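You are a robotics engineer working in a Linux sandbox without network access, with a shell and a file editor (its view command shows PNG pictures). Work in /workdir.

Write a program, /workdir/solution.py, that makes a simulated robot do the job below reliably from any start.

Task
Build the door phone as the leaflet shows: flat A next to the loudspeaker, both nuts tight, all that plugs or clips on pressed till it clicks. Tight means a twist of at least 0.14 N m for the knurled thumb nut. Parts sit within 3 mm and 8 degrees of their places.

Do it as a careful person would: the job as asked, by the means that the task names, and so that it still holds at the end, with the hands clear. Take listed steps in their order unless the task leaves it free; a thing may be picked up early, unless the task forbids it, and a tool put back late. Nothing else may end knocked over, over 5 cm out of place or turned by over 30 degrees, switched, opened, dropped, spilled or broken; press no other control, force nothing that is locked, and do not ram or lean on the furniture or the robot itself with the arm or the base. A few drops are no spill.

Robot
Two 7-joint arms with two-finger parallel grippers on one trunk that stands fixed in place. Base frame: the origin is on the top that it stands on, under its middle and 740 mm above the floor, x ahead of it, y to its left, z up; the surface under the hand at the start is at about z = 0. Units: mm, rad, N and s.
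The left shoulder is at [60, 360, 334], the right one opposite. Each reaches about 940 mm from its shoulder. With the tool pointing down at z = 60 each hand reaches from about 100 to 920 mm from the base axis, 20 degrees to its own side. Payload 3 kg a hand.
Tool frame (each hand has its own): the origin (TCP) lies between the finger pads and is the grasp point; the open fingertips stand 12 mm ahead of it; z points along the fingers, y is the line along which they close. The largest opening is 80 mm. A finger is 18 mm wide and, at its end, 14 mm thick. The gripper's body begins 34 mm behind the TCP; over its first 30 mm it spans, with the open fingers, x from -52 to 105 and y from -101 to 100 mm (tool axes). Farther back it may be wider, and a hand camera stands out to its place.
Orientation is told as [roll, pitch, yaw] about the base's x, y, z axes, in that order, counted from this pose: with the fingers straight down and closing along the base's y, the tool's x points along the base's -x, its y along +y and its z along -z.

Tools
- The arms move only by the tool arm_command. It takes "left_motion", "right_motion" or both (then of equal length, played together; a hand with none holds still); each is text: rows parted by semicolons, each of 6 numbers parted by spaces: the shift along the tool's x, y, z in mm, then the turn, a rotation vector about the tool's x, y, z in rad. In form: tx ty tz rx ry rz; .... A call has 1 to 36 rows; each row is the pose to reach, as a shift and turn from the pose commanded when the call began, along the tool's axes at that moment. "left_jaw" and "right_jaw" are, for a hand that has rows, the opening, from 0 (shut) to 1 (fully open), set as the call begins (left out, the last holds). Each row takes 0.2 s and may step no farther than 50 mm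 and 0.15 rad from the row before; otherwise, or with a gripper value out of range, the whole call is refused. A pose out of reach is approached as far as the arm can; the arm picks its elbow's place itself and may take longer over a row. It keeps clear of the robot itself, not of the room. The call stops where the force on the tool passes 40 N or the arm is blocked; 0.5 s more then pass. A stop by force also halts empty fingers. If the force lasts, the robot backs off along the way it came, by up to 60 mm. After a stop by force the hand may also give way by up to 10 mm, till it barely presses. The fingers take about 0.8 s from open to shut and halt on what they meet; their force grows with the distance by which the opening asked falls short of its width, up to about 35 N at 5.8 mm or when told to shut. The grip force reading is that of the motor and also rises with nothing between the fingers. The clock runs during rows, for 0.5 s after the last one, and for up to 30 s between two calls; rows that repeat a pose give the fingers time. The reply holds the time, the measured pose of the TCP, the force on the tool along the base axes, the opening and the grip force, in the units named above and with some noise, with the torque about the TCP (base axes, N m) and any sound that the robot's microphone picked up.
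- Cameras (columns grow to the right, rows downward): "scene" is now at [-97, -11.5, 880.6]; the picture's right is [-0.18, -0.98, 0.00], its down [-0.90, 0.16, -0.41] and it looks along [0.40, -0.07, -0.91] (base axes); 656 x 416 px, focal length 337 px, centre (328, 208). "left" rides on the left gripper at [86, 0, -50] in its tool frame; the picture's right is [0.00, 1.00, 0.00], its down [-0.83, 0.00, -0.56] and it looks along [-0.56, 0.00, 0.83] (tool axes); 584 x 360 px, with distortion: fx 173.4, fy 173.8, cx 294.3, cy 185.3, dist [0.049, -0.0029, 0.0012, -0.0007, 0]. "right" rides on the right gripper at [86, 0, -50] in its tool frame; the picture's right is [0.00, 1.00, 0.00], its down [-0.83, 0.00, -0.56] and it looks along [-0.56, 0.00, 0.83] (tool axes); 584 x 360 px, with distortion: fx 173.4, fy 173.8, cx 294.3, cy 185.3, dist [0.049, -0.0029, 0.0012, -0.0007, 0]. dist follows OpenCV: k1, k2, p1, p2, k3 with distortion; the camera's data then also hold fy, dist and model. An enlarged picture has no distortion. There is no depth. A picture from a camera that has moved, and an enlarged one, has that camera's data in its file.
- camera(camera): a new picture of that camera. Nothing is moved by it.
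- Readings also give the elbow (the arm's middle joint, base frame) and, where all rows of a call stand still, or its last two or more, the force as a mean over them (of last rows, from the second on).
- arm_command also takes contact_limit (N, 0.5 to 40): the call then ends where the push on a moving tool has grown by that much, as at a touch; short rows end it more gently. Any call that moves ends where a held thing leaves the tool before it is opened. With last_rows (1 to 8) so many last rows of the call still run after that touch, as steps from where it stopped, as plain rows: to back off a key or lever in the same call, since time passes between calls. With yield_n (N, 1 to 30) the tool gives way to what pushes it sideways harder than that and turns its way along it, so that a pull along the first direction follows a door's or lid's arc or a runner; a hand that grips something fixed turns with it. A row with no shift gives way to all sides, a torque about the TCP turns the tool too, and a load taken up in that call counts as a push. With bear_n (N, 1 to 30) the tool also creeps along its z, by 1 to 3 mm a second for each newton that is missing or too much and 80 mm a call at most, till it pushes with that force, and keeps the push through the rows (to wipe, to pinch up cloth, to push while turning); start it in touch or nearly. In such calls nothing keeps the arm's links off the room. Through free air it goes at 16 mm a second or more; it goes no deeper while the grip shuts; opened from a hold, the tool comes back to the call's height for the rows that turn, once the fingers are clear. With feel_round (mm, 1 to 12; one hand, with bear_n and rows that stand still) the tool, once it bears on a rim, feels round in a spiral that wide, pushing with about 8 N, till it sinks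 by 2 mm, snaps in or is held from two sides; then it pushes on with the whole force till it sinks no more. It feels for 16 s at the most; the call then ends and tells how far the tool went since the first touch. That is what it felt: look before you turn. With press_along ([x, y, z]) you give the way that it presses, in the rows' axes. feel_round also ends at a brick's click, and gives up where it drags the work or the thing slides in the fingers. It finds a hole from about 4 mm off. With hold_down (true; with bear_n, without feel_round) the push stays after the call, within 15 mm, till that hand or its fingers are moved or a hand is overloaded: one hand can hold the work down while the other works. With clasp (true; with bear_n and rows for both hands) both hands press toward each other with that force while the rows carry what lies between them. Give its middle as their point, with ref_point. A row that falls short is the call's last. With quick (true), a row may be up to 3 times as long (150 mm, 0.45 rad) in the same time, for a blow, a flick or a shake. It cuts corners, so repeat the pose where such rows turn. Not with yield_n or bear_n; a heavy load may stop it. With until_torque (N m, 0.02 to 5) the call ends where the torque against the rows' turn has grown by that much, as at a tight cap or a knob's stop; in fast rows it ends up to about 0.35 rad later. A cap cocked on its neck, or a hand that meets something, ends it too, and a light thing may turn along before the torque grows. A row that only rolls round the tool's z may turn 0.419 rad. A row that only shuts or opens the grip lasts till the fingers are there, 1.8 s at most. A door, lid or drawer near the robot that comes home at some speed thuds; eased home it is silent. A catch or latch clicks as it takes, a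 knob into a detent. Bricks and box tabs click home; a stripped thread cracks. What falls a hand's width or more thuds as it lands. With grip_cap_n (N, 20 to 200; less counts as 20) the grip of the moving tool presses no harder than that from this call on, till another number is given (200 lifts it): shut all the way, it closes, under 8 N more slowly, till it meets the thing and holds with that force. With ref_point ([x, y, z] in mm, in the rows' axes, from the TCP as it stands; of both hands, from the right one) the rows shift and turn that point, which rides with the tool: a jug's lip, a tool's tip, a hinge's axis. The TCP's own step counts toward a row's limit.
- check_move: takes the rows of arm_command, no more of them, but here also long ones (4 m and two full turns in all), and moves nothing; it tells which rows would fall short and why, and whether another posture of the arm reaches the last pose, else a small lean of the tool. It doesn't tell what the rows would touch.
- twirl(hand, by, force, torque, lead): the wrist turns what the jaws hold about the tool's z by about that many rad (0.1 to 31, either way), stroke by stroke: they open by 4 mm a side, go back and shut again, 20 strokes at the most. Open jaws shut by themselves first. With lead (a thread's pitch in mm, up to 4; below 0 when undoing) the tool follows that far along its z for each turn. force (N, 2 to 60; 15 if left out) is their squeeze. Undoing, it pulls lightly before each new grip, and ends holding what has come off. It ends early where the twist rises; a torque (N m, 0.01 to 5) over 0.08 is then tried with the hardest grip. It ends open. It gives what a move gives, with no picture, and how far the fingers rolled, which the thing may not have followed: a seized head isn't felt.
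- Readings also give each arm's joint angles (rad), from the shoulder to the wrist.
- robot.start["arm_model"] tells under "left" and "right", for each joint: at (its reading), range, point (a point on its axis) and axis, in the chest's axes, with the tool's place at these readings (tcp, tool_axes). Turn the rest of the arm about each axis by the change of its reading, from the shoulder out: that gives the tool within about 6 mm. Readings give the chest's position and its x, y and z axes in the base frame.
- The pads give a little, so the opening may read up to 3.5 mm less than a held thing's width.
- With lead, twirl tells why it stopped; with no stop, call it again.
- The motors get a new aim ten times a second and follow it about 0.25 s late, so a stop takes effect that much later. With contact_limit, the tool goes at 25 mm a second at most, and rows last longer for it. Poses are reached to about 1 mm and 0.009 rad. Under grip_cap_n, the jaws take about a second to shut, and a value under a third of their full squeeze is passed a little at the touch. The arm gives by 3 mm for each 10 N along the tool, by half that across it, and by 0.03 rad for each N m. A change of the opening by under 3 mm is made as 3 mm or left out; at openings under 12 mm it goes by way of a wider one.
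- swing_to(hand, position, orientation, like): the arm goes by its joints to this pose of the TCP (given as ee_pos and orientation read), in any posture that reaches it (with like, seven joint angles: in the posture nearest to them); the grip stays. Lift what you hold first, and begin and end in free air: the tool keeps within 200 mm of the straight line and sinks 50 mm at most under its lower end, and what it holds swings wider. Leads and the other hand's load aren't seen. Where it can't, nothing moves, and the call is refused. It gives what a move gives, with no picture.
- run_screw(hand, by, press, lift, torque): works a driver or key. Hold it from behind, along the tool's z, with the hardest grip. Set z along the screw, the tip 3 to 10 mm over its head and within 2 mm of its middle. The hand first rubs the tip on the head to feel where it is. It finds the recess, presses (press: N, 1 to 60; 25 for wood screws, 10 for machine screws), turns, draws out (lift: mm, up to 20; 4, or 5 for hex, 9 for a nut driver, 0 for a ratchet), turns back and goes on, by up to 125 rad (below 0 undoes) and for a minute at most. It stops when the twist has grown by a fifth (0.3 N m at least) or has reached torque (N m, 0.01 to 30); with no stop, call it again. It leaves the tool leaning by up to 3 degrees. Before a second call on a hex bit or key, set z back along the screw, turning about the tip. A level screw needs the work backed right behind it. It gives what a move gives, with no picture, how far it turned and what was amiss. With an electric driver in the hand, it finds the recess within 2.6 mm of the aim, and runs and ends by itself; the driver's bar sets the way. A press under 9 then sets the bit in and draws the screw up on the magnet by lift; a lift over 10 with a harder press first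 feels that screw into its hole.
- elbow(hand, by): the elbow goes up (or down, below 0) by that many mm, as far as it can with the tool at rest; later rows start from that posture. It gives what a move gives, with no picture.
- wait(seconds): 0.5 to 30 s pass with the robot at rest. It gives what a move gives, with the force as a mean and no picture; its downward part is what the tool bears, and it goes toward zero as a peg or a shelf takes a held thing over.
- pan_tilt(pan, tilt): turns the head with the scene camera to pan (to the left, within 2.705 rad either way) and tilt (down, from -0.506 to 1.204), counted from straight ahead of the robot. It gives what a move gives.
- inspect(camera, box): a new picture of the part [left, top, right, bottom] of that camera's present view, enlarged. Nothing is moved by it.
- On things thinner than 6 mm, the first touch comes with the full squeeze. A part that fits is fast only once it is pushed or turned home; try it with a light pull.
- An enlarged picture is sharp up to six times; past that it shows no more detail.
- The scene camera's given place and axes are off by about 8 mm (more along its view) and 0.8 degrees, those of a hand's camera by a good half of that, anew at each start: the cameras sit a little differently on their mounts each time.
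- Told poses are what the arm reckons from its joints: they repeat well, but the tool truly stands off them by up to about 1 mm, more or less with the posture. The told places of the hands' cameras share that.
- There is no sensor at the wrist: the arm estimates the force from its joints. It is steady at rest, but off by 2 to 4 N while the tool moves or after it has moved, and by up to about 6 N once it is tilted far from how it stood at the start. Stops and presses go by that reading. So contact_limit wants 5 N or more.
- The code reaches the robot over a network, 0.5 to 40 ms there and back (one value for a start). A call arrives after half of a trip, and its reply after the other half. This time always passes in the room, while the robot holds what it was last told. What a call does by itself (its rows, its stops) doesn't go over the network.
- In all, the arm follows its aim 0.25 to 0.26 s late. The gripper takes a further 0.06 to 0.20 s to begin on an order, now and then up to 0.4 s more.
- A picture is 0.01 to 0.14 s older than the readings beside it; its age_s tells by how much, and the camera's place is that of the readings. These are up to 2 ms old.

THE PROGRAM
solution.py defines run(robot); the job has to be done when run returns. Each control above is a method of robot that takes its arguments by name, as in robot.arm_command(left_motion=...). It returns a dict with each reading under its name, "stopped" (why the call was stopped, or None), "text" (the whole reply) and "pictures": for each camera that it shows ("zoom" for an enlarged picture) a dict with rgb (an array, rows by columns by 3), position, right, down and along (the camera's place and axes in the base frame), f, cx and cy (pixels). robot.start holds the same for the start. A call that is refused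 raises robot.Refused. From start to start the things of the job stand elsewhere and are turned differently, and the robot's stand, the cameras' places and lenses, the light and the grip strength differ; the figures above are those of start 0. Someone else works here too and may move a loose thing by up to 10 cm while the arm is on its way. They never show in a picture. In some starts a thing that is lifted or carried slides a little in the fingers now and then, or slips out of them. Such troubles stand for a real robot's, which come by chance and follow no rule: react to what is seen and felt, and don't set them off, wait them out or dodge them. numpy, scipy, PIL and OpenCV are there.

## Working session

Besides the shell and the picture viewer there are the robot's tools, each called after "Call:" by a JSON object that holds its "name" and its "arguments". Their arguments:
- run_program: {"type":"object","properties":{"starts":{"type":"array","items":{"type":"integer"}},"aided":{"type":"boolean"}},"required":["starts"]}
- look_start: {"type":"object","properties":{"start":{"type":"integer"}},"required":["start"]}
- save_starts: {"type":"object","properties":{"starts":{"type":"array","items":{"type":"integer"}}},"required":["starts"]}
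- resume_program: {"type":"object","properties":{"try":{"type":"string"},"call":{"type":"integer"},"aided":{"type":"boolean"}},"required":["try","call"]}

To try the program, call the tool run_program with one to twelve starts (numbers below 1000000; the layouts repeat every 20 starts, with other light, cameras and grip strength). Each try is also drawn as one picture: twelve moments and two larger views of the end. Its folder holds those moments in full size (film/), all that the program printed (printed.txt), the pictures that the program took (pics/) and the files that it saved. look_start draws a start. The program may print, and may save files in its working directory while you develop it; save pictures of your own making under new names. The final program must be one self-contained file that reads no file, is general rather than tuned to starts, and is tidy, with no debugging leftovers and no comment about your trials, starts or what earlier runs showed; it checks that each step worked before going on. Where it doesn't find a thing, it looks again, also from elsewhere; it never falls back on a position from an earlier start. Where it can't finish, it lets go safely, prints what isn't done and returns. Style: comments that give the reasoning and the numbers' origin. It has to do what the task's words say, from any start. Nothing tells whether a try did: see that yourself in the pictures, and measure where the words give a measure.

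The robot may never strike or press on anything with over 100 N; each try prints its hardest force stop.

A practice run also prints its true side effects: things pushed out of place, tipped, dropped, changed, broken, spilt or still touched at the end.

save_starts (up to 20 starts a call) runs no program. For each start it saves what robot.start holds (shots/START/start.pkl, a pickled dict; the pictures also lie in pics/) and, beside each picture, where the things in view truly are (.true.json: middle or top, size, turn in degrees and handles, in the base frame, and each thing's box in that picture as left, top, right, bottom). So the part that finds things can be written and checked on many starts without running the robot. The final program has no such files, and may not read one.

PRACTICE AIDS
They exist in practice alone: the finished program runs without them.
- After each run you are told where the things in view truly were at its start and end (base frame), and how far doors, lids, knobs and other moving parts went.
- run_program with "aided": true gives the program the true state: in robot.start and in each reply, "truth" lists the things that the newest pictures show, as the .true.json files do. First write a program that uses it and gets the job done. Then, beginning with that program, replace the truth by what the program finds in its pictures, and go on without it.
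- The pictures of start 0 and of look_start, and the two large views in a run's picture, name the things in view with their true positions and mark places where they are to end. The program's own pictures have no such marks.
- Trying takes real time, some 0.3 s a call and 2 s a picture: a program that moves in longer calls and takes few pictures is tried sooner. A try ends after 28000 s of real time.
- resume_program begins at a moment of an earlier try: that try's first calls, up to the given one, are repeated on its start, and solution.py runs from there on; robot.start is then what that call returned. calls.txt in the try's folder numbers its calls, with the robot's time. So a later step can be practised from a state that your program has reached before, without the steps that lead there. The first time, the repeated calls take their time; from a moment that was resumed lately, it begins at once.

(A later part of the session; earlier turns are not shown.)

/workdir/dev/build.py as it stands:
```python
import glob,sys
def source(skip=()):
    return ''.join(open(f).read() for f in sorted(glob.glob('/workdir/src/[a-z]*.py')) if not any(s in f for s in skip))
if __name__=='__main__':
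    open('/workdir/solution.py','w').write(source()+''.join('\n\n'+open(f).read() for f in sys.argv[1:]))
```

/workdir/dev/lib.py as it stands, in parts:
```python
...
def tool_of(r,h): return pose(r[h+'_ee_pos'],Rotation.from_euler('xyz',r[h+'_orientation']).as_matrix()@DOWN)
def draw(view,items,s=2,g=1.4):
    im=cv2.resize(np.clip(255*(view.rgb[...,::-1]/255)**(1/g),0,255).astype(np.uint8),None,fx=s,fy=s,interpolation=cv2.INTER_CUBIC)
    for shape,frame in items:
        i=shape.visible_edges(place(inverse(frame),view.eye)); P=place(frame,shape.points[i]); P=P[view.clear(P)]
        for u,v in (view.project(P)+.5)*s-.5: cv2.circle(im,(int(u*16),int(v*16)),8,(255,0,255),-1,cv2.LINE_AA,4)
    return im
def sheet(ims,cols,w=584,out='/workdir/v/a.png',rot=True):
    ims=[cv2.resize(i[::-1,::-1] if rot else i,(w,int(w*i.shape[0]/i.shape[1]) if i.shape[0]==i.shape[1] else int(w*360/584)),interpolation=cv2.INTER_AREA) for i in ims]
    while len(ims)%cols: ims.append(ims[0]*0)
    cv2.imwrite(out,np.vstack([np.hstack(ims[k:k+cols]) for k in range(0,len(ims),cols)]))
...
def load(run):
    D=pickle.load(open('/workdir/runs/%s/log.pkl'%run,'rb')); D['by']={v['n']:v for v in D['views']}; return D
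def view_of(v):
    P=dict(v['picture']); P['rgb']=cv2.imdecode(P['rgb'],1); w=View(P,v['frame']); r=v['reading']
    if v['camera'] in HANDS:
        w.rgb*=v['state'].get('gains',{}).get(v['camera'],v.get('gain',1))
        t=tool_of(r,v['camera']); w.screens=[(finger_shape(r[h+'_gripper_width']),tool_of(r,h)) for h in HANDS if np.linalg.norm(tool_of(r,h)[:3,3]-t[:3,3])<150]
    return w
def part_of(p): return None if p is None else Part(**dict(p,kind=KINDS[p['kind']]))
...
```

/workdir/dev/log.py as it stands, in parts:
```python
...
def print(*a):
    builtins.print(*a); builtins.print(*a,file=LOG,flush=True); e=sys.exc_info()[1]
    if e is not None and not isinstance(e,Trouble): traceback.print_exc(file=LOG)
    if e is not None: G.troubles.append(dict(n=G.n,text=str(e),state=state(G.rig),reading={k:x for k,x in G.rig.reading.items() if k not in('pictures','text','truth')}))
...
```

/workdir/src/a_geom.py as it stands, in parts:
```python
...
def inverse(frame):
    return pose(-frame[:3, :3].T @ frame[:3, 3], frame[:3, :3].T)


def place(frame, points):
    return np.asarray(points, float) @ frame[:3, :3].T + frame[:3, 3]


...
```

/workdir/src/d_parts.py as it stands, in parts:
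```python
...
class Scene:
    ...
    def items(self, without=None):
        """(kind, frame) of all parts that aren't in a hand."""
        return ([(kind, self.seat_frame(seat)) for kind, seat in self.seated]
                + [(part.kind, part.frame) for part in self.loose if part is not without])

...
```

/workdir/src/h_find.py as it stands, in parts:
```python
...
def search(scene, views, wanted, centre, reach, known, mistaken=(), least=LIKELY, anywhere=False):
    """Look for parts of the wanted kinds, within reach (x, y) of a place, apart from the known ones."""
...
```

```bash
cd /workdir/dev && cat > t31.py <<'EOF'
from lib import *
D=load('043_start114'); last={}
for v in D['views']:
    if 440<v['n']<660:
        for t in v['truth']:
            if any(k in t['name'] for k in ('camera','cover','plate','fob','speaker','chassis','push','board')):
                key=t['name']+str(round(t['centre'][1]/30) if 'push' in t['name'] else ''); val=(tuple(t['centre']),t['tilt'],t['yaw'])
                if last.get(key)!=val: print(v['n'],key,val)
                last[key]=val
EOF
python3 t31.py; cat ../src/b_fit.py
```

```text
445 round loudspeaker ((340.0, 79.0, 27.0), 0, -60.0)
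445 red name plate ((350.0, 38.0, 33.0), 0, -90.0)
445 yellow name plate ((349.0, 7.0, 33.0), 0, -90.0)
445 teal name plate ((349.0, -25.0, 33.0), 0, -89.0)
445 door phone cover ((475.0, 30.0, 24.0), 0, -90.0)
445 camera module ((340.0, 121.0, 35.0), 0, -90.0)
445 fob reader ((341.0, -61.0, 30.0), 0, -90.0)
445 steel bell push-1 ((325.0, -25.0, 33.0), 0, -3.0)
445 steel bell push0 ((325.0, 7.0, 33.0), 0, -122.0)
445 steel bell push1 ((325.0, 39.0, 33.0), 0, -135.0)
445 door phone chassis ((340.0, 31.0, 30.0), 0, -90.0)
445 green job board ((390.0, 30.0, 9.0), 0, -90.0)
457 door phone cover ((475.0, 29.0, 81.0), 0, -90.0)
459 door phone cover ((441.0, 31.0, 79.0), 0, -90.0)
464 door phone cover ((408.0, 32.0, 26.0), 3, -90.0)
481 round loudspeaker ((339.0, 79.0, 27.0), 0, -60.0)
481 red name plate ((349.0, 38.0, 33.0), 0, -89.0)
481 door phone cover ((413.0, 2.0, 69.0), 3, -87.0)
481 camera module ((340.0, 121.0, 35.0), 0, -89.0)
481 fob reader ((340.0, -61.0, 30.0), 0, -90.0)
481 steel bell push1 ((324.0, 39.0, 33.0), 0, -135.0)
483 door phone cover ((443.0, 32.0, 79.0), 4, -94.0)
484 door phone cover ((443.0, 32.0, 78.0), 4, -94.0)
488 round loudspeaker ((340.0, 79.0, 27.0), 0, -59.0)
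488 red name plate ((349.0, 38.0, 33.0), 0, -90.0)
488 yellow name plate ((349.0, 7.0, 32.0), 1, -89.0)
488 door phone cover ((292.0, 0.0, 44.0), 18, -148.0)
488 camera module ((338.0, 121.0, 36.0), 6, -89.0)
488 fob reader ((341.0, -61.0, 30.0), 0, -90.0)
488 steel bell push1 ((325.0, 39.0, 33.0), 0, -135.0)


# ---------------------------------------------------------------------------
# Pictures, and fitting a shape's edges to them
# ---------------------------------------------------------------------------


# Each paint's RGB at a middling exposure, and how dim or bright it gets in shade or glare.
PAINTS = {"dark": ((46, 51, 54), 0, 85), "grey": ((86, 84, 86), 55, 140), "steel": ((150, 150, 154), 55, 255),
          "white": ((205, 205, 208), 110, 255), "cream": ((165, 158, 138), 80, 240), "glass": ((46, 57, 92), 30, 130),
          "red": ((181, 68, 64), 35, 210), "yellow": ((206, 170, 50), 45, 210), "teal": ((61, 155, 167), 40, 200),
          "blue": ((72, 94, 160), 35, 180), "green": ((50, 82, 63), 25, 140), "chrome": ((150, 150, 154), 55, 255),
          "black": ((25, 27, 28), 0, 55)}
BOARD_GREEN = 69, 93, 86
UNKNOWN = "unknown"  # the paint of holes and mirroring faces, which show whatever is there
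EDGE_WAYS = 8
PAINT_MAP = {name: EDGE_WAYS + number for number, name in enumerate(PAINTS)}  # the maps of edges come first
MARGIN = 100  # blank pixels round the maps, for stencils that reach beyond the picture


def chroma(rgb):
    """Colour ratios that stay the same in light and shade."""
    levels = np.log(np.asarray(rgb, np.float32) + 15)
    return levels[..., 0] - levels[..., 1], levels[..., 2] - levels[..., 1]


def likeness(rgb, paint):
    """From 0 to 1: how well each pixel passes for that paint."""
    typical, dimmest, brightest = PAINTS[paint]
    (a, b), (want_a, want_b) = chroma(rgb), chroma(typical)
    size = np.hypot(want_a, want_b)
    # Glare and deep shade wash a colour out, to about half of its strength.
    strength = np.clip((a * want_a + b * want_b) / max(size ** 2, 1e-4), 0.55, 1.35)
    miss = ((a - strength * want_a) ** 2 + (b - strength * want_b) ** 2) / (0.1 + 0.08 * size) ** 2
    level = rgb.mean(-1)
    return np.exp(-0.5 * (miss + ((level - np.clip(level, dimmest, brightest)) / 12) ** 2))


def off_board(rgb):
    """From 0 to 1: how far each pixel's colour is from the board's, which keeps to within 0.05 in light and shade."""
    (a, b), (want_a, want_b) = chroma(rgb), chroma(BOARD_GREEN)
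    return 1 - np.exp(-0.5 * ((a - want_a) ** 2 + (b - want_b) ** 2) / 0.06 ** 2)


def gleam(rgb):
    """From 0 to 1: is it brighter or darker here than all round? That tells round chrome from the grey table."""
    level = np.uint8(np.clip(rgb.mean(-1), 0, 255))
    # The window is 40 mm wide or more, so that a bell push fills less than half of it.
    contrast = np.abs(np.log((level + np.float32(30)) / (cv2.medianBlur(level, 61) + np.float32(30))))
    return np.clip((cv2.dilate(contrast, np.ones((3, 3))) - 0.04) / 0.1, 0, 1)


def faint(one, other):
    """Is an edge between these paints ("" for the surroundings) likely to be faint?"""
    return (one == other) | (np.isin(one, ("", UNKNOWN)) & np.isin(other, ("", UNKNOWN)))


def edge_maps(rgb):
    """From 0 to 1, for each of eight directions: is there a step across it near this pixel?"""
    levels = cv2.GaussianBlur(np.log(rgb + 30), (0, 0), 0.8)
    dx, dy = (cv2.Sobel(levels, -1, *order, scale=1 / 8) for order in ((1, 0), (0, 1)))
    xx, xy, yy = (dx * dx).sum(2), (dx * dy).sum(2), (dy * dy).sum(2)
    # Grain and soft shadows stay under 0.03 a pixel; a part's outline has 0.12 and more.
    strength = np.clip((np.sqrt(xx + yy) - 0.03) / 0.1, 0, 1)
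    for angle in np.arange(EDGE_WAYS) * 2 * np.pi / EDGE_WAYS:
        aligned = ((xx - yy) * np.cos(angle) + 2 * xy * np.sin(angle)) / (xx + yy + 1e-9)
        yield cv2.blur((strength * np.clip(aligned, 0, 1) ** 2).astype(np.float32), (3, 3))


class View:
    """A picture with its camera's frame (x right, y down, z along the view)."""

    def __init__(self, picture, frame):
        self.rgb = np.ascontiguousarray(picture["rgb"]).astype(np.float32)
        self.frame = frame
        self.focal = np.array([picture["f"], picture.get("fy", picture["f"])])
        # The told centre counts from the picture's edge, arrays from the first pixel's middle.
        self.centre = np.array([picture["cx"], picture["cy"]]) - 0.5
        self.bend = picture.get("dist", (0, 0))[:2]
        self.size = np.array(self.rgb.shape[1::-1])
        self.screens = []  # (shape, frame) of things that may stand in the way
        self.forget_cues()
        self.explain([])

    @property
    def eye(self):
        return self.frame[:3, 3]

    def project(self, points):
        local = (points - self.eye) @ self.frame[:3, :3]
        flat = local[..., :2] / np.maximum(local[..., 2:], 1.0)
        spread = np.minimum((flat ** 2).sum(-1, keepdims=True), 8.0)
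        return self.centre + self.focal * flat * (1 + spread * (self.bend[0] + spread * self.bend[1]))

    def inside(self, pixels, margin=0):
        return ((pixels >= margin) & (pixels <= self.size - 1 - margin)).all(-1)

    def scale(self, point):
        """Pixels a millimetre at that point."""
        return self.focal[0] / max((point - self.eye) @ self.frame[:3, 2], 1.0)

    def sample(self, pixels):
        pixels = pixels.astype(np.float32)
        return cv2.remap(self.rgb, pixels[..., 0], pixels[..., 1], cv2.INTER_LINEAR,
                         borderMode=cv2.BORDER_REPLICATE)

    def cues(self, point, cell):
        """Maps of edges and paints (0 to 255), with pixels of about cell mm at that point; and their scale."""
        shrink = 1 / max(1, round(self.scale(point) * cell))
        if shrink not in self.all_cues:
            rgb = cv2.resize(self.rgb, None, fx=shrink, fy=shrink, interpolation=cv2.INTER_AREA)
            smooth = cv2.GaussianBlur(rgb, (0, 0), 0.7)
            foreign = off_board(smooth)
            paints = (foreign * likeness(smooth, paint) * (gleam(smooth) if paint == "chrome" else 1) for paint in PAINTS)
            maps = itertools.chain(edge_maps(rgb), paints)
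            self.all_cues[shrink] = np.array([np.uint8(255 * one) for one in maps])
        if shrink not in self.open_cues:
            maps = self.all_cues[shrink]
            maps = maps * cv2.resize(self.unexplained, maps.shape[:0:-1], interpolation=cv2.INTER_NEAREST)
            self.open_cues[shrink] = np.pad(maps, ((0, 0), (MARGIN, MARGIN), (MARGIN, MARGIN)))
        return self.open_cues[shrink], shrink

    def forget_cues(self):
        self.all_cues, self.open_cues = {}, {}

    def explain(self, things):
        """Blank out these (shape, frame) and no others, so that a search doesn't take them for something else."""
        covered = np.zeros(self.rgb.shape[:2], np.uint8)
        for shape, frame in things:
            triangles = place(frame, shape.triangles)
            ahead = ((triangles - self.eye) @ self.frame[:3, 2] > 10).all(1)
            for corners in np.round(self.project(triangles[ahead])).astype(np.int32):
                cv2.fillConvexPoly(covered, corners, 1)
        self.unexplained = 1 - cv2.dilate(covered, np.ones((5, 5)))
        self.open_cues = {}

    def clear(self, points, screens=()):
        """Which of these points neither the view's own screens nor these hide."""
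        shown = np.ones(len(points), bool)
        for shape, frame in [*self.screens, *screens]:
            back = inverse(frame)
            shown &= ~shape.hides(place(back, self.eye), place(back, points))
        return shown


def mosaic(views, centre, reach, scale=1.7):
    """Pictures from one standpoint, joined into one that looks straight down on centre +- reach (x, y)."""
    eye, size = views[0].eye, np.round(2 * scale * np.array(reach)).astype(int)
    corner = centre[:2] + np.array(reach) * [-1, 1]
    column, row = np.meshgrid(*(np.arange(count) + 0.5 for count in size))
    ground = np.stack([corner[0] + column / scale, corner[1] - row / scale, 0 * row], -1)

    def blended(strip):
        total, weights = 0, 0
        for view in views:
            pixels = view.project(strip)
            # Each picture fades out toward its border, so that no seam shows; sharper ones count more.
            room = np.minimum(pixels, view.size - 1 - pixels).min(-1, keepdims=True)
            weight = np.exp(np.clip(room, -150, 25) / 4) * view.focal[0] ** 6
            total, weights = total + weight * view.sample(pixels), weights + weight
        return np.float32(total / weights)

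    rgb = np.vstack([blended(strip) for strip in np.array_split(ground, 16)])
    cx, cy = scale * (eye[:2] - corner) * [1, -1]
    joined = View({"rgb": rgb, "f": scale * eye[2], "cx": cx, "cy": cy}, pose(eye, np.diag([1.0, -1, -1])))
    joined.screens = views[0].screens
    return joined


class EdgeMatch:
    """For each visible edge point of a shape, the steps in the picture across that edge."""

    CHOICES = 3

    def __init__(self, shape, frame, view, reach, screens):
        self.view = view
        eye = place(inverse(frame), view.eye)
        index = shape.visible_edges(eye, view.inside(view.project(place(frame, shape.points)), 3))
        self.index = index = index[view.clear(place(frame, shape.points[index]), screens)]
        if not len(index):
            return
        self.points = shape.apparent(index, eye)
        world = place(frame, self.points)
        self.scale = view.scale(world.mean(0))
        self.pixels = view.project(world)
        along = view.project(place(frame, self.points + shape.tangents[index])) - self.pixels
        self.weights = shape.weights[index] * np.minimum(np.linalg.norm(along, axis=1) / self.scale, 1)
        along = unit(along)
        self.across = along[:, ::-1] * [1, -1]

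        # Between two paints the step has a known direction; within one paint it is only shading.
        aside = unit(np.cross(shape.tangents[index], self.points - eye)) * 0.25
        sides = [shape.colours_seen(eye, shape.points[index] + way * aside) for way in (-1, 1)]
        paints = [np.array([PAINTS[colour][0] if colour not in ("", "steel", "chrome", UNKNOWN) else (np.nan,) * 3
                            for colour in side]) for side in sides]
        expected = unit(np.nan_to_num((paints[1] - paints[0]) / (paints[1] + paints[0] + 60)))
        self.weights = self.weights * np.where(faint(*sides), 0.3, 1)

        span = int(reach * self.scale) + 3
        offsets = np.arange(-span, span + 1)
        line = self.pixels[:, None] + offsets[:, None] * self.across[:, None]
        # Averaging along the edge takes out the grain.
        gap = np.clip(self.scale / 4, 0.7, 2.0)
        profile = sum(view.sample(line + k * gap * along[:, None]) for k in (-2, -1, 0, 1, 2)) / 5
        change = profile[:, 2:] - profile[:, :-2]
        slope = np.linalg.norm(change, axis=2)
        slope *= np.einsum("nkc,nc->nk", change, expected) >= 0
        before, here, after = slope[:, :-2], slope[:, 1:-1], slope[:, 2:]
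        # Steps count against the local brightness, as dark parts have faint edges.
        peaks = ((here >= before) & (here > after)) * here / (profile[:, 2:-2].mean(2) + 30)
        best = np.argsort(-peaks, axis=1)[:, :self.CHOICES]
        before, here, after, peaks = (np.take_along_axis(x, best, 1) for x in (before, here, after, peaks))
        fine = 0.5 * (before - after) / np.minimum(before - 2 * here + after, -1e-9)
        self.offsets = offsets[2:-2][best] + np.clip(fine, -0.5, 0.5)
        # Grain gives steps up to about 0.05; from 0.25 on an edge is beyond doubt.
        self.strengths = np.clip((peaks - 0.05) / 0.2, 0, 1)

    def moved(self, world):
        """How far, in mm across the edge, the points have moved in the picture."""
        return ((self.view.project(world) - self.pixels) * self.across).sum(-1) / self.scale

    def misses(self, world, tolerance):
        """Distance in mm from each point to its likeliest step, and the trust in that."""
        tolerance = max(tolerance, 0.7 / self.scale)
        miss = self.offsets / self.scale - self.moved(world)[:, None]
        trust = self.strengths / (1 + (miss / tolerance) ** 2) ** 2
        rows, best = np.arange(len(miss)), trust.argmax(1)
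        return miss[rows, best], trust[rows, best] * self.weights

    def weakest_share(self, trust):
        """The share of the edges that was found, for the direction in which it is least."""
        found, wanted = ((self.across.T * weights) @ self.across for weights in (trust, self.weights))
        return np.linalg.eigvals(np.linalg.solve(wanted + 1e-3 * np.eye(2), found)).real.min()


@dataclass
class Fit:
    """A fitted frame, and what the edges tell of it."""

    frame: np.ndarray
    information: np.ndarray
    length: float = 0.0  # of the visible edges
    found: float = 0.0  # the share of them that the picture has
    weakest: float = 0.0  # that share in the worst direction


def fit_edges(shape, frame, view, slack, reaches=(2.5, 1.2, 0.7), screens=()):
    """Move the frame till the shape's edges lie on the picture's edges.

    slack is a 6 x 6 information matrix that holds the frame near its first value.
    screens are (shape, frame) of things that the shape stands in, which hide some of its edges.
    """
    first = frame
    probes = np.diag([0.05] * 3 + [0.002] * 3)
    for reach in reaches:
        match = EdgeMatch(shape, frame, view, reach, screens)
        if len(match.index) <= 5:
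            return Fit(first, np.zeros((6, 6)))
        slope = np.stack([match.moved(place(nudged(frame, probe), match.points)) / probe.sum() for probe in probes], 1)
        for tolerance in reach * np.array([0.8, 0.6, 0.45, 0.35]):
            miss, trust = match.misses(place(frame, match.points), tolerance)
            # Neighbouring points err alike, so each counts as good to 0.3 mm or 2 px only.
            weighted = slope.T * trust / max(0.3, 2 / match.scale) ** 2
            gained, pull = weighted @ slope, weighted @ miss + slack @ step_between(frame, first)
            frame = nudged(frame, np.linalg.solve(gained + slack, pull))
    _, trust = match.misses(place(frame, match.points), max(0.6, 1.6 / match.scale))
    weight = match.weights.sum()
    return Fit(frame, gained, weight * shape.spacing, trust.sum() / weight, match.weakest_share(trust))


def leeway(frame, axes, shifts, turns):
    """Information matrix for expected errors (mm, rad) along the given axes."""
    local = np.kron(np.eye(2), frame[:3, :3].T @ axes)
    return local @ np.diag(1 / np.r_[shifts, turns] ** 2) @ local.T


# ---------------------------------------------------------------------------
# Searching a picture for a shape
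# ---------------------------------------------------------------------------


def spread_directions(count):
    height = 1 - (2 * np.arange(count) + 1) / count
    angle = np.arange(count) * np.pi * (3 - np.sqrt(5))
    return np.c_[np.sqrt(1 - height ** 2) * np.cos(angle), np.sqrt(1 - height ** 2) * np.sin(angle), height]


SIGHT_LINES = spread_directions(400)  # 10 degrees apart
EDGE_MARKS, FACE_MARKS, RIM_MARKS = 64, 48, 24


def picked(weights, count):
    """So many indices, spread evenly over the weights."""
    total = np.cumsum(weights)
    return np.searchsorted(total, (np.arange(count) + 0.5) / count * total[-1])


@functools.lru_cache(maxsize=None)
def stencil(shape, sight_line):
    """What to expect of a shape from that side.

    Returns marks on its edges, on its faces and just outside its outline; the edges' tangents;
    and for the other marks the map to read: the paint that a face has and its surroundings lack.
    """
    toward = SIGHT_LINES[sight_line]
    eye = shape.middle + toward * max(300, 3 * shape.radius)
    index = shape.visible_edges(eye)
    points, tangents = shape.points[index], shape.tangents[index]
    aside = np.cross(tangents, unit(eye - points))
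    length, aside = shape.weights[index] * np.linalg.norm(aside, axis=1), unit(aside)
    left, right = (shape.colours_seen(eye, points + way * 0.25 * aside) for way in (-1, 1))
    edges = picked(length * np.where(faint(left, right), 0.2, 1), EDGE_MARKS)
    rim = picked(length * (left != right) * np.where((left == "") | (right == ""), 1, 0.01), RIM_MARKS)
    outside = points[rim] + aside[rim] * np.where(left[rim] == "", -2.5, 2.5)[:, None]

    axes = frame_along(toward, EY)
    flat = (shape.corners - shape.middle) @ axes
    grid = np.stack(np.meshgrid(*np.linspace(flat.min(0), flat.max(0), 36).T[:2], 0), -1).reshape(-1, 3)
    rays = shape.middle + grid @ axes.T - eye
    share, face = shape.hits(eye, eye + rays)
    hit = np.isfinite(share) & (shape.colours[face] != UNKNOWN)
    surface, paints = eye + rays[hit] * share[hit, None], shape.colours[face[hit]]
    # A small patch of its own paint tells more than its area would suggest.
    _, group, area = np.unique(paints, return_inverse=True, return_counts=True)
    order = np.argsort(group, kind="stable")
    faces = order[picked(area[group[order]] ** -0.5, FACE_MARKS)]
    paints = np.r_[paints[faces], np.where(left == "", right, left)[rim]]
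    return (np.vstack([shape.apparent(index[edges], eye), surface[faces], outside]), tangents[edges],
            np.array([PAINT_MAP.get(paint, PAINT_MAP["chrome"]) for paint in paints]))


def stencil_scores(shape, view, frames, shifts, cell):
    """How well the picture bears out each frame (rows) after each shift (columns), up to about 1."""
    axes, origins = frames[:, :3, :3], frames[:, None, :3, 3]
    middle = (axes @ shape.middle).mean(0) + origins.mean((0, 1))
    lines = ((view.eye - middle) @ axes @ SIGHT_LINES.T).argmax(1)
    marks, tangents, paints = (np.array(x) for x in zip(*(stencil(shape, line) for line in lines)))
    marks = marks @ np.swapaxes(axes, 1, 2) + origins
    pixels = view.project(marks)
    along = view.project(marks[:, :EDGE_MARKS] + tangents @ np.swapaxes(axes, 1, 2)) - pixels[:, :EDGE_MARKS]
    ways = np.round(np.arctan2(-along[..., 0], along[..., 1]) / np.pi * EDGE_WAYS).astype(int) % EDGE_WAYS

    maps, shrink = view.cues(middle, cell)
    _, height, width = maps.shape
    cells = np.round((pixels + 0.5) * shrink - 0.5).astype(int) + MARGIN
    cells = np.clip(cells, MARGIN // 2, np.array([width, height]) - 1 - MARGIN // 2)
    steps = np.round((view.project(middle + shifts) - view.project(middle)) * shrink).astype(int)
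    steps = np.clip(steps, -MARGIN // 2, MARGIN // 2) @ [1, width]
    places = (np.c_[ways, paints] * height * width + cells @ [1, width]).T
    scores = np.zeros((len(frames), len(shifts)), np.float32)
    for group, weight in zip(np.split(places, [EDGE_MARKS, EDGE_MARKS + FACE_MARKS]), (0.5, 0.5, -0.25)):
        total = np.zeros(scores.shape, np.uint16)
        for column in group:
            total += maps.ravel().take(column[:, None] + steps)
        scores += total * np.float32(weight / 255 / len(group))
    return scores


def grid_shifts(reach, step, axes=np.eye(3)):
    """A square of shifts in the plane of the first two axes."""
    ticks = np.arange(-(reach // step), reach // step + 1) * step
    return np.array(list(itertools.product(ticks, ticks, [0]))) @ axes.T


def best_placings(shape, view, frames, shifts, count, cell=0.65):
    """The likeliest few of these frames, each with its best shift, as (score, frame)."""
    frames = np.array(frames)
    scores = stencil_scores(shape, view, frames, shifts, cell)
    order = np.argsort(-scores.max(1))[:count]
    return [(scores[k].max(), shifted(frames[k], shifts[scores[k].argmax()])) for k in order]
```

```bash
cd /workdir/dev && cat > t32.py <<'EOF'
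from lib import *
ims=[]
for run,ns in (('043_start114',(457,481,483)),('043_start117',(595,598,626))):
    D=load(run)
    for n in ns:
        v=D['by'].get(n) or min(D['views'],key=lambda v:abs(v['n']-n)); w=view_of(v); p=part_of(v['state']['held']); T=tool_of(v['reading'],p.hand)
        ims.append(draw(w,[(p.kind.shape,T@inverse(p.hold))],1,1.3)); print(run,v['n'],[(t['name'],t['centre'],t['tilt'],t['yaw']) for t in v['truth'] if 'hood' in t['name'] or 'cover' in t['name']],place(T@inverse(p.hold),p.kind.shape.middle))
sheet(ims,2,780)
EOF
python3 t32.py
```

```text
043_start114 457 [('door phone cover', [475.0, 29.0, 81.0], 0, -90.0), ('rain hood', [398.0, 264.0, 35.0], 0, 119.0)] [475.14  29.15  80.56]
043_start114 481 [('door phone cover', [413.0, 2.0, 69.0], 3, -87.0), ('rain hood', [398.0, 264.0, 35.0], 0, 119.0)] [410.93   1.12  68.59]
043_start114 483 [('door phone cover', [443.0, 32.0, 79.0], 4, -94.0), ('rain hood', [398.0, 264.0, 35.0], 0, 119.0)] [440.17  31.4   78.03]
043_start117 595 [('door phone cover', [340.0, 80.0, 28.0], 0, -90.0), ('rain hood', [504.0, 340.0, 90.0], 0, -78.0)] [506.43 340.61  90.38]
043_start117 599 [('door phone cover', [340.0, 80.0, 28.0], 0, -90.0), ('rain hood', [339.0, 190.0, 99.0], 5, -89.0)] [341.29 190.28  98.39]
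043_start117 626 [('door phone cover', [340.0, 80.0, 28.0], 0, -90.0), ('rain hood', [468.0, 80.0, 92.0], 0, -89.0)] [468.32  79.63  91.26]
```

View /workdir/v/a.png

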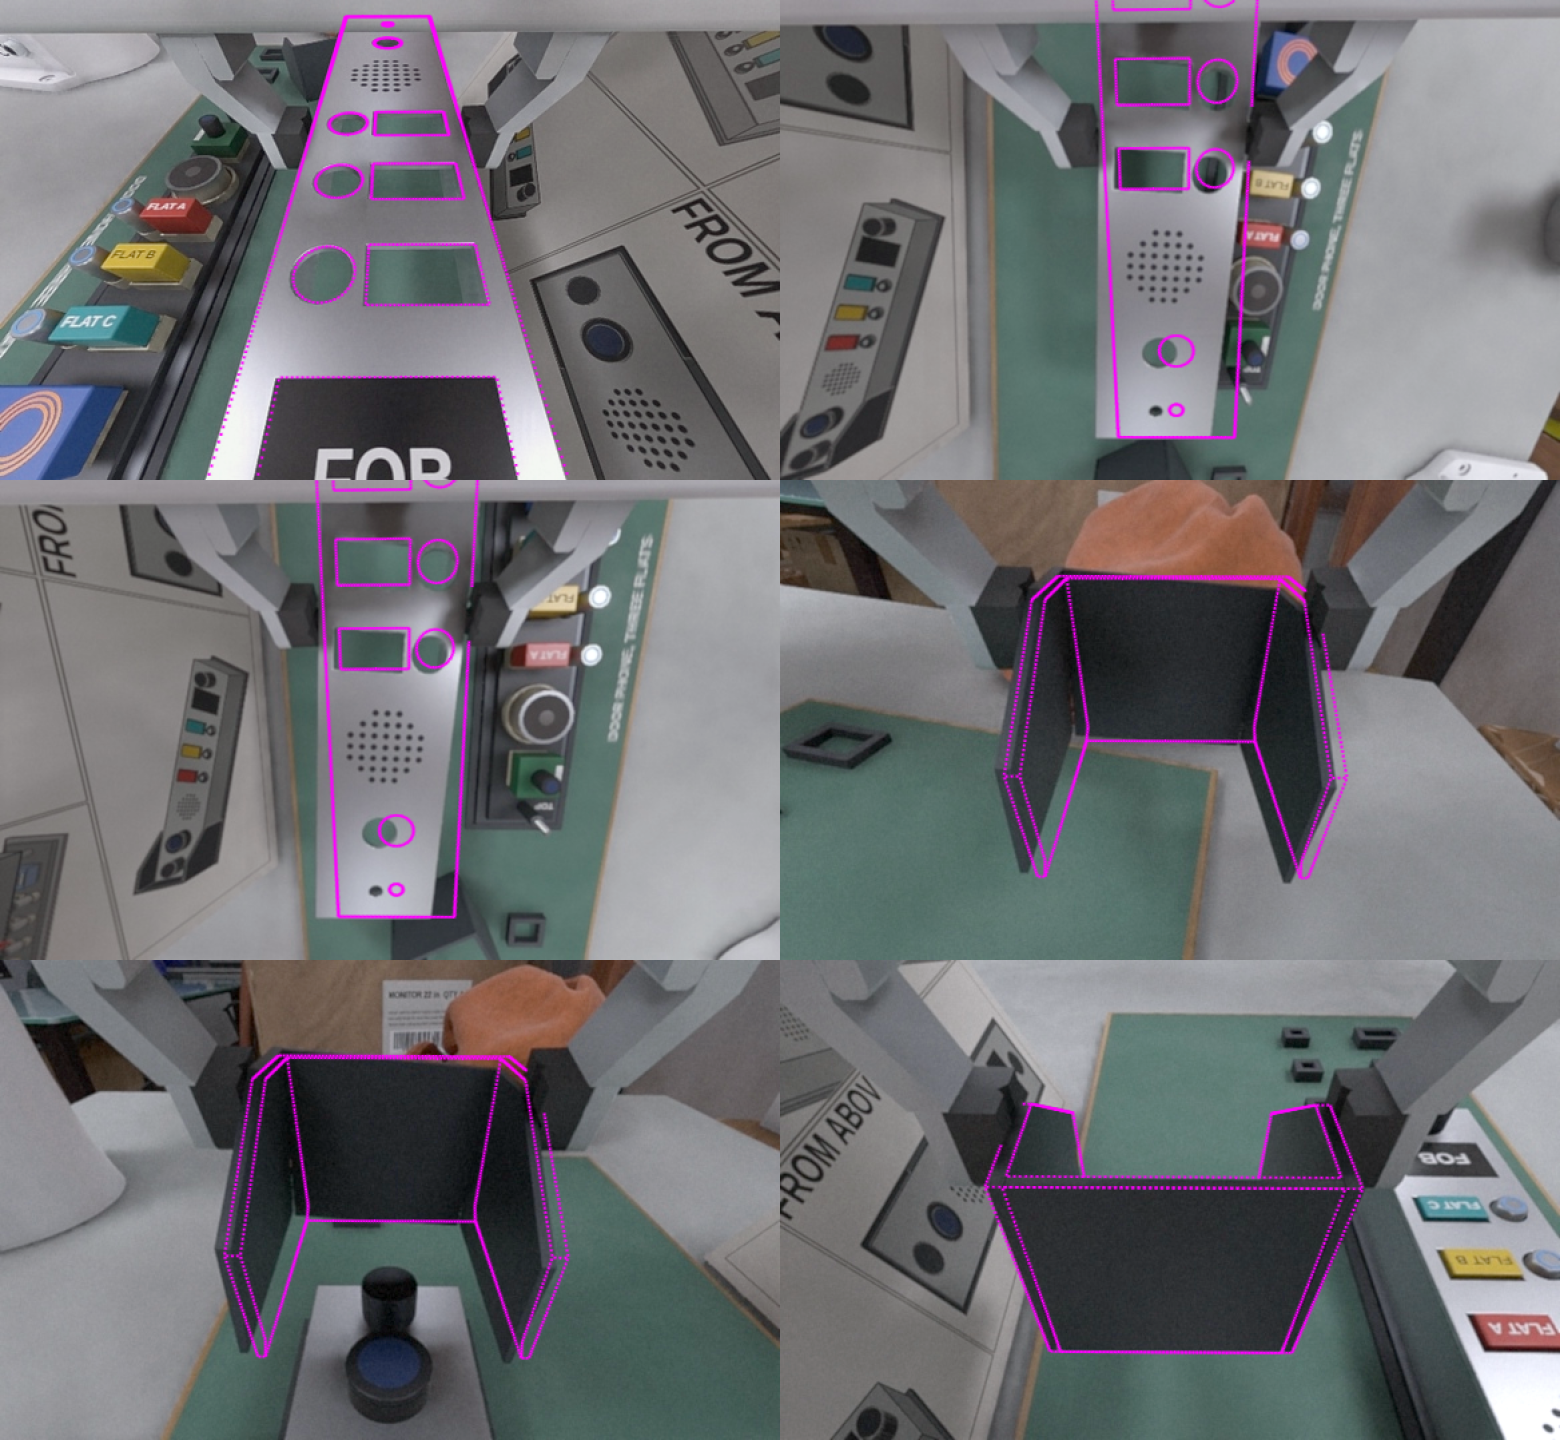

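```bash
cd /workdir
cat runs/039_start100/printed.txt | uniq -c | head -20; for r in 102 107; do cat runs/039_start$r/printed.txt; done
python3 - <<'EOF'
import glob,re,collections,numpy as np
S=collections.defaultdict(list)
for f in glob.glob('/workdir/runs/0[34][0378]_start*/log.txt'):
    kind=None
    for l in open(f):
        m=re.search(r'== (take|seat_part|hand_over|set_down) (.*) \(',l)
        if m: kind=m.group(2)
        m=re.search(r' hold (0\.\d\d|1\.00)',l)
        if m: S[re.sub(' [ABC]$','',kind)].append(float(m.group(1)))
for k,v in S.items(): print(k,len(v),np.percentile(v,[0,1,5,25,50]).round(2))
EOF
grep -h "gripped" runs/04[03]_start*/log.txt | grep -c "open +9"; grep -h "gripped" runs/04[03]_start*/log.txt | wc -l; grep -h -B3 -A12 "cover didn't go" runs/0[34]*/log.txt | cut -c1-230 | head -80
```

```text
      1 cover: the cover isn't where it seemed to be
      1 Stopped: gave up on the cover.
      1 Not built in: cover, thumb nut, thumb nut, lens bezel, rain hood.
cover: the cover didn't go in
The door phone is built.
cover: the cover didn't go in
cover: the cover didn't go in
cover: the cover didn't go in
The door phone is built.
camera module 97 [0.6  0.61 0.67 0.74 0.79]
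loudspeaker 90 [0.77 0.77 0.79 0.83 0.85]
fob reader 93 [0.79 0.79 0.82 0.84 0.89]
name plate 299 [0.66 0.69 0.75 0.8  0.83]
bell push 566 [0.41 0.67 0.72 0.82 0.86]
cover 87 [0.45 0.7  0.81 0.85 0.88]
thumb nut 175 [0.78 0.81 0.87 0.93 0.95]
lens bezel 84 [0.56 0.57 0.64 0.73 0.8 ]
rain hood 87 [0.45 0.53 0.57 0.68 0.79]
15
259
```

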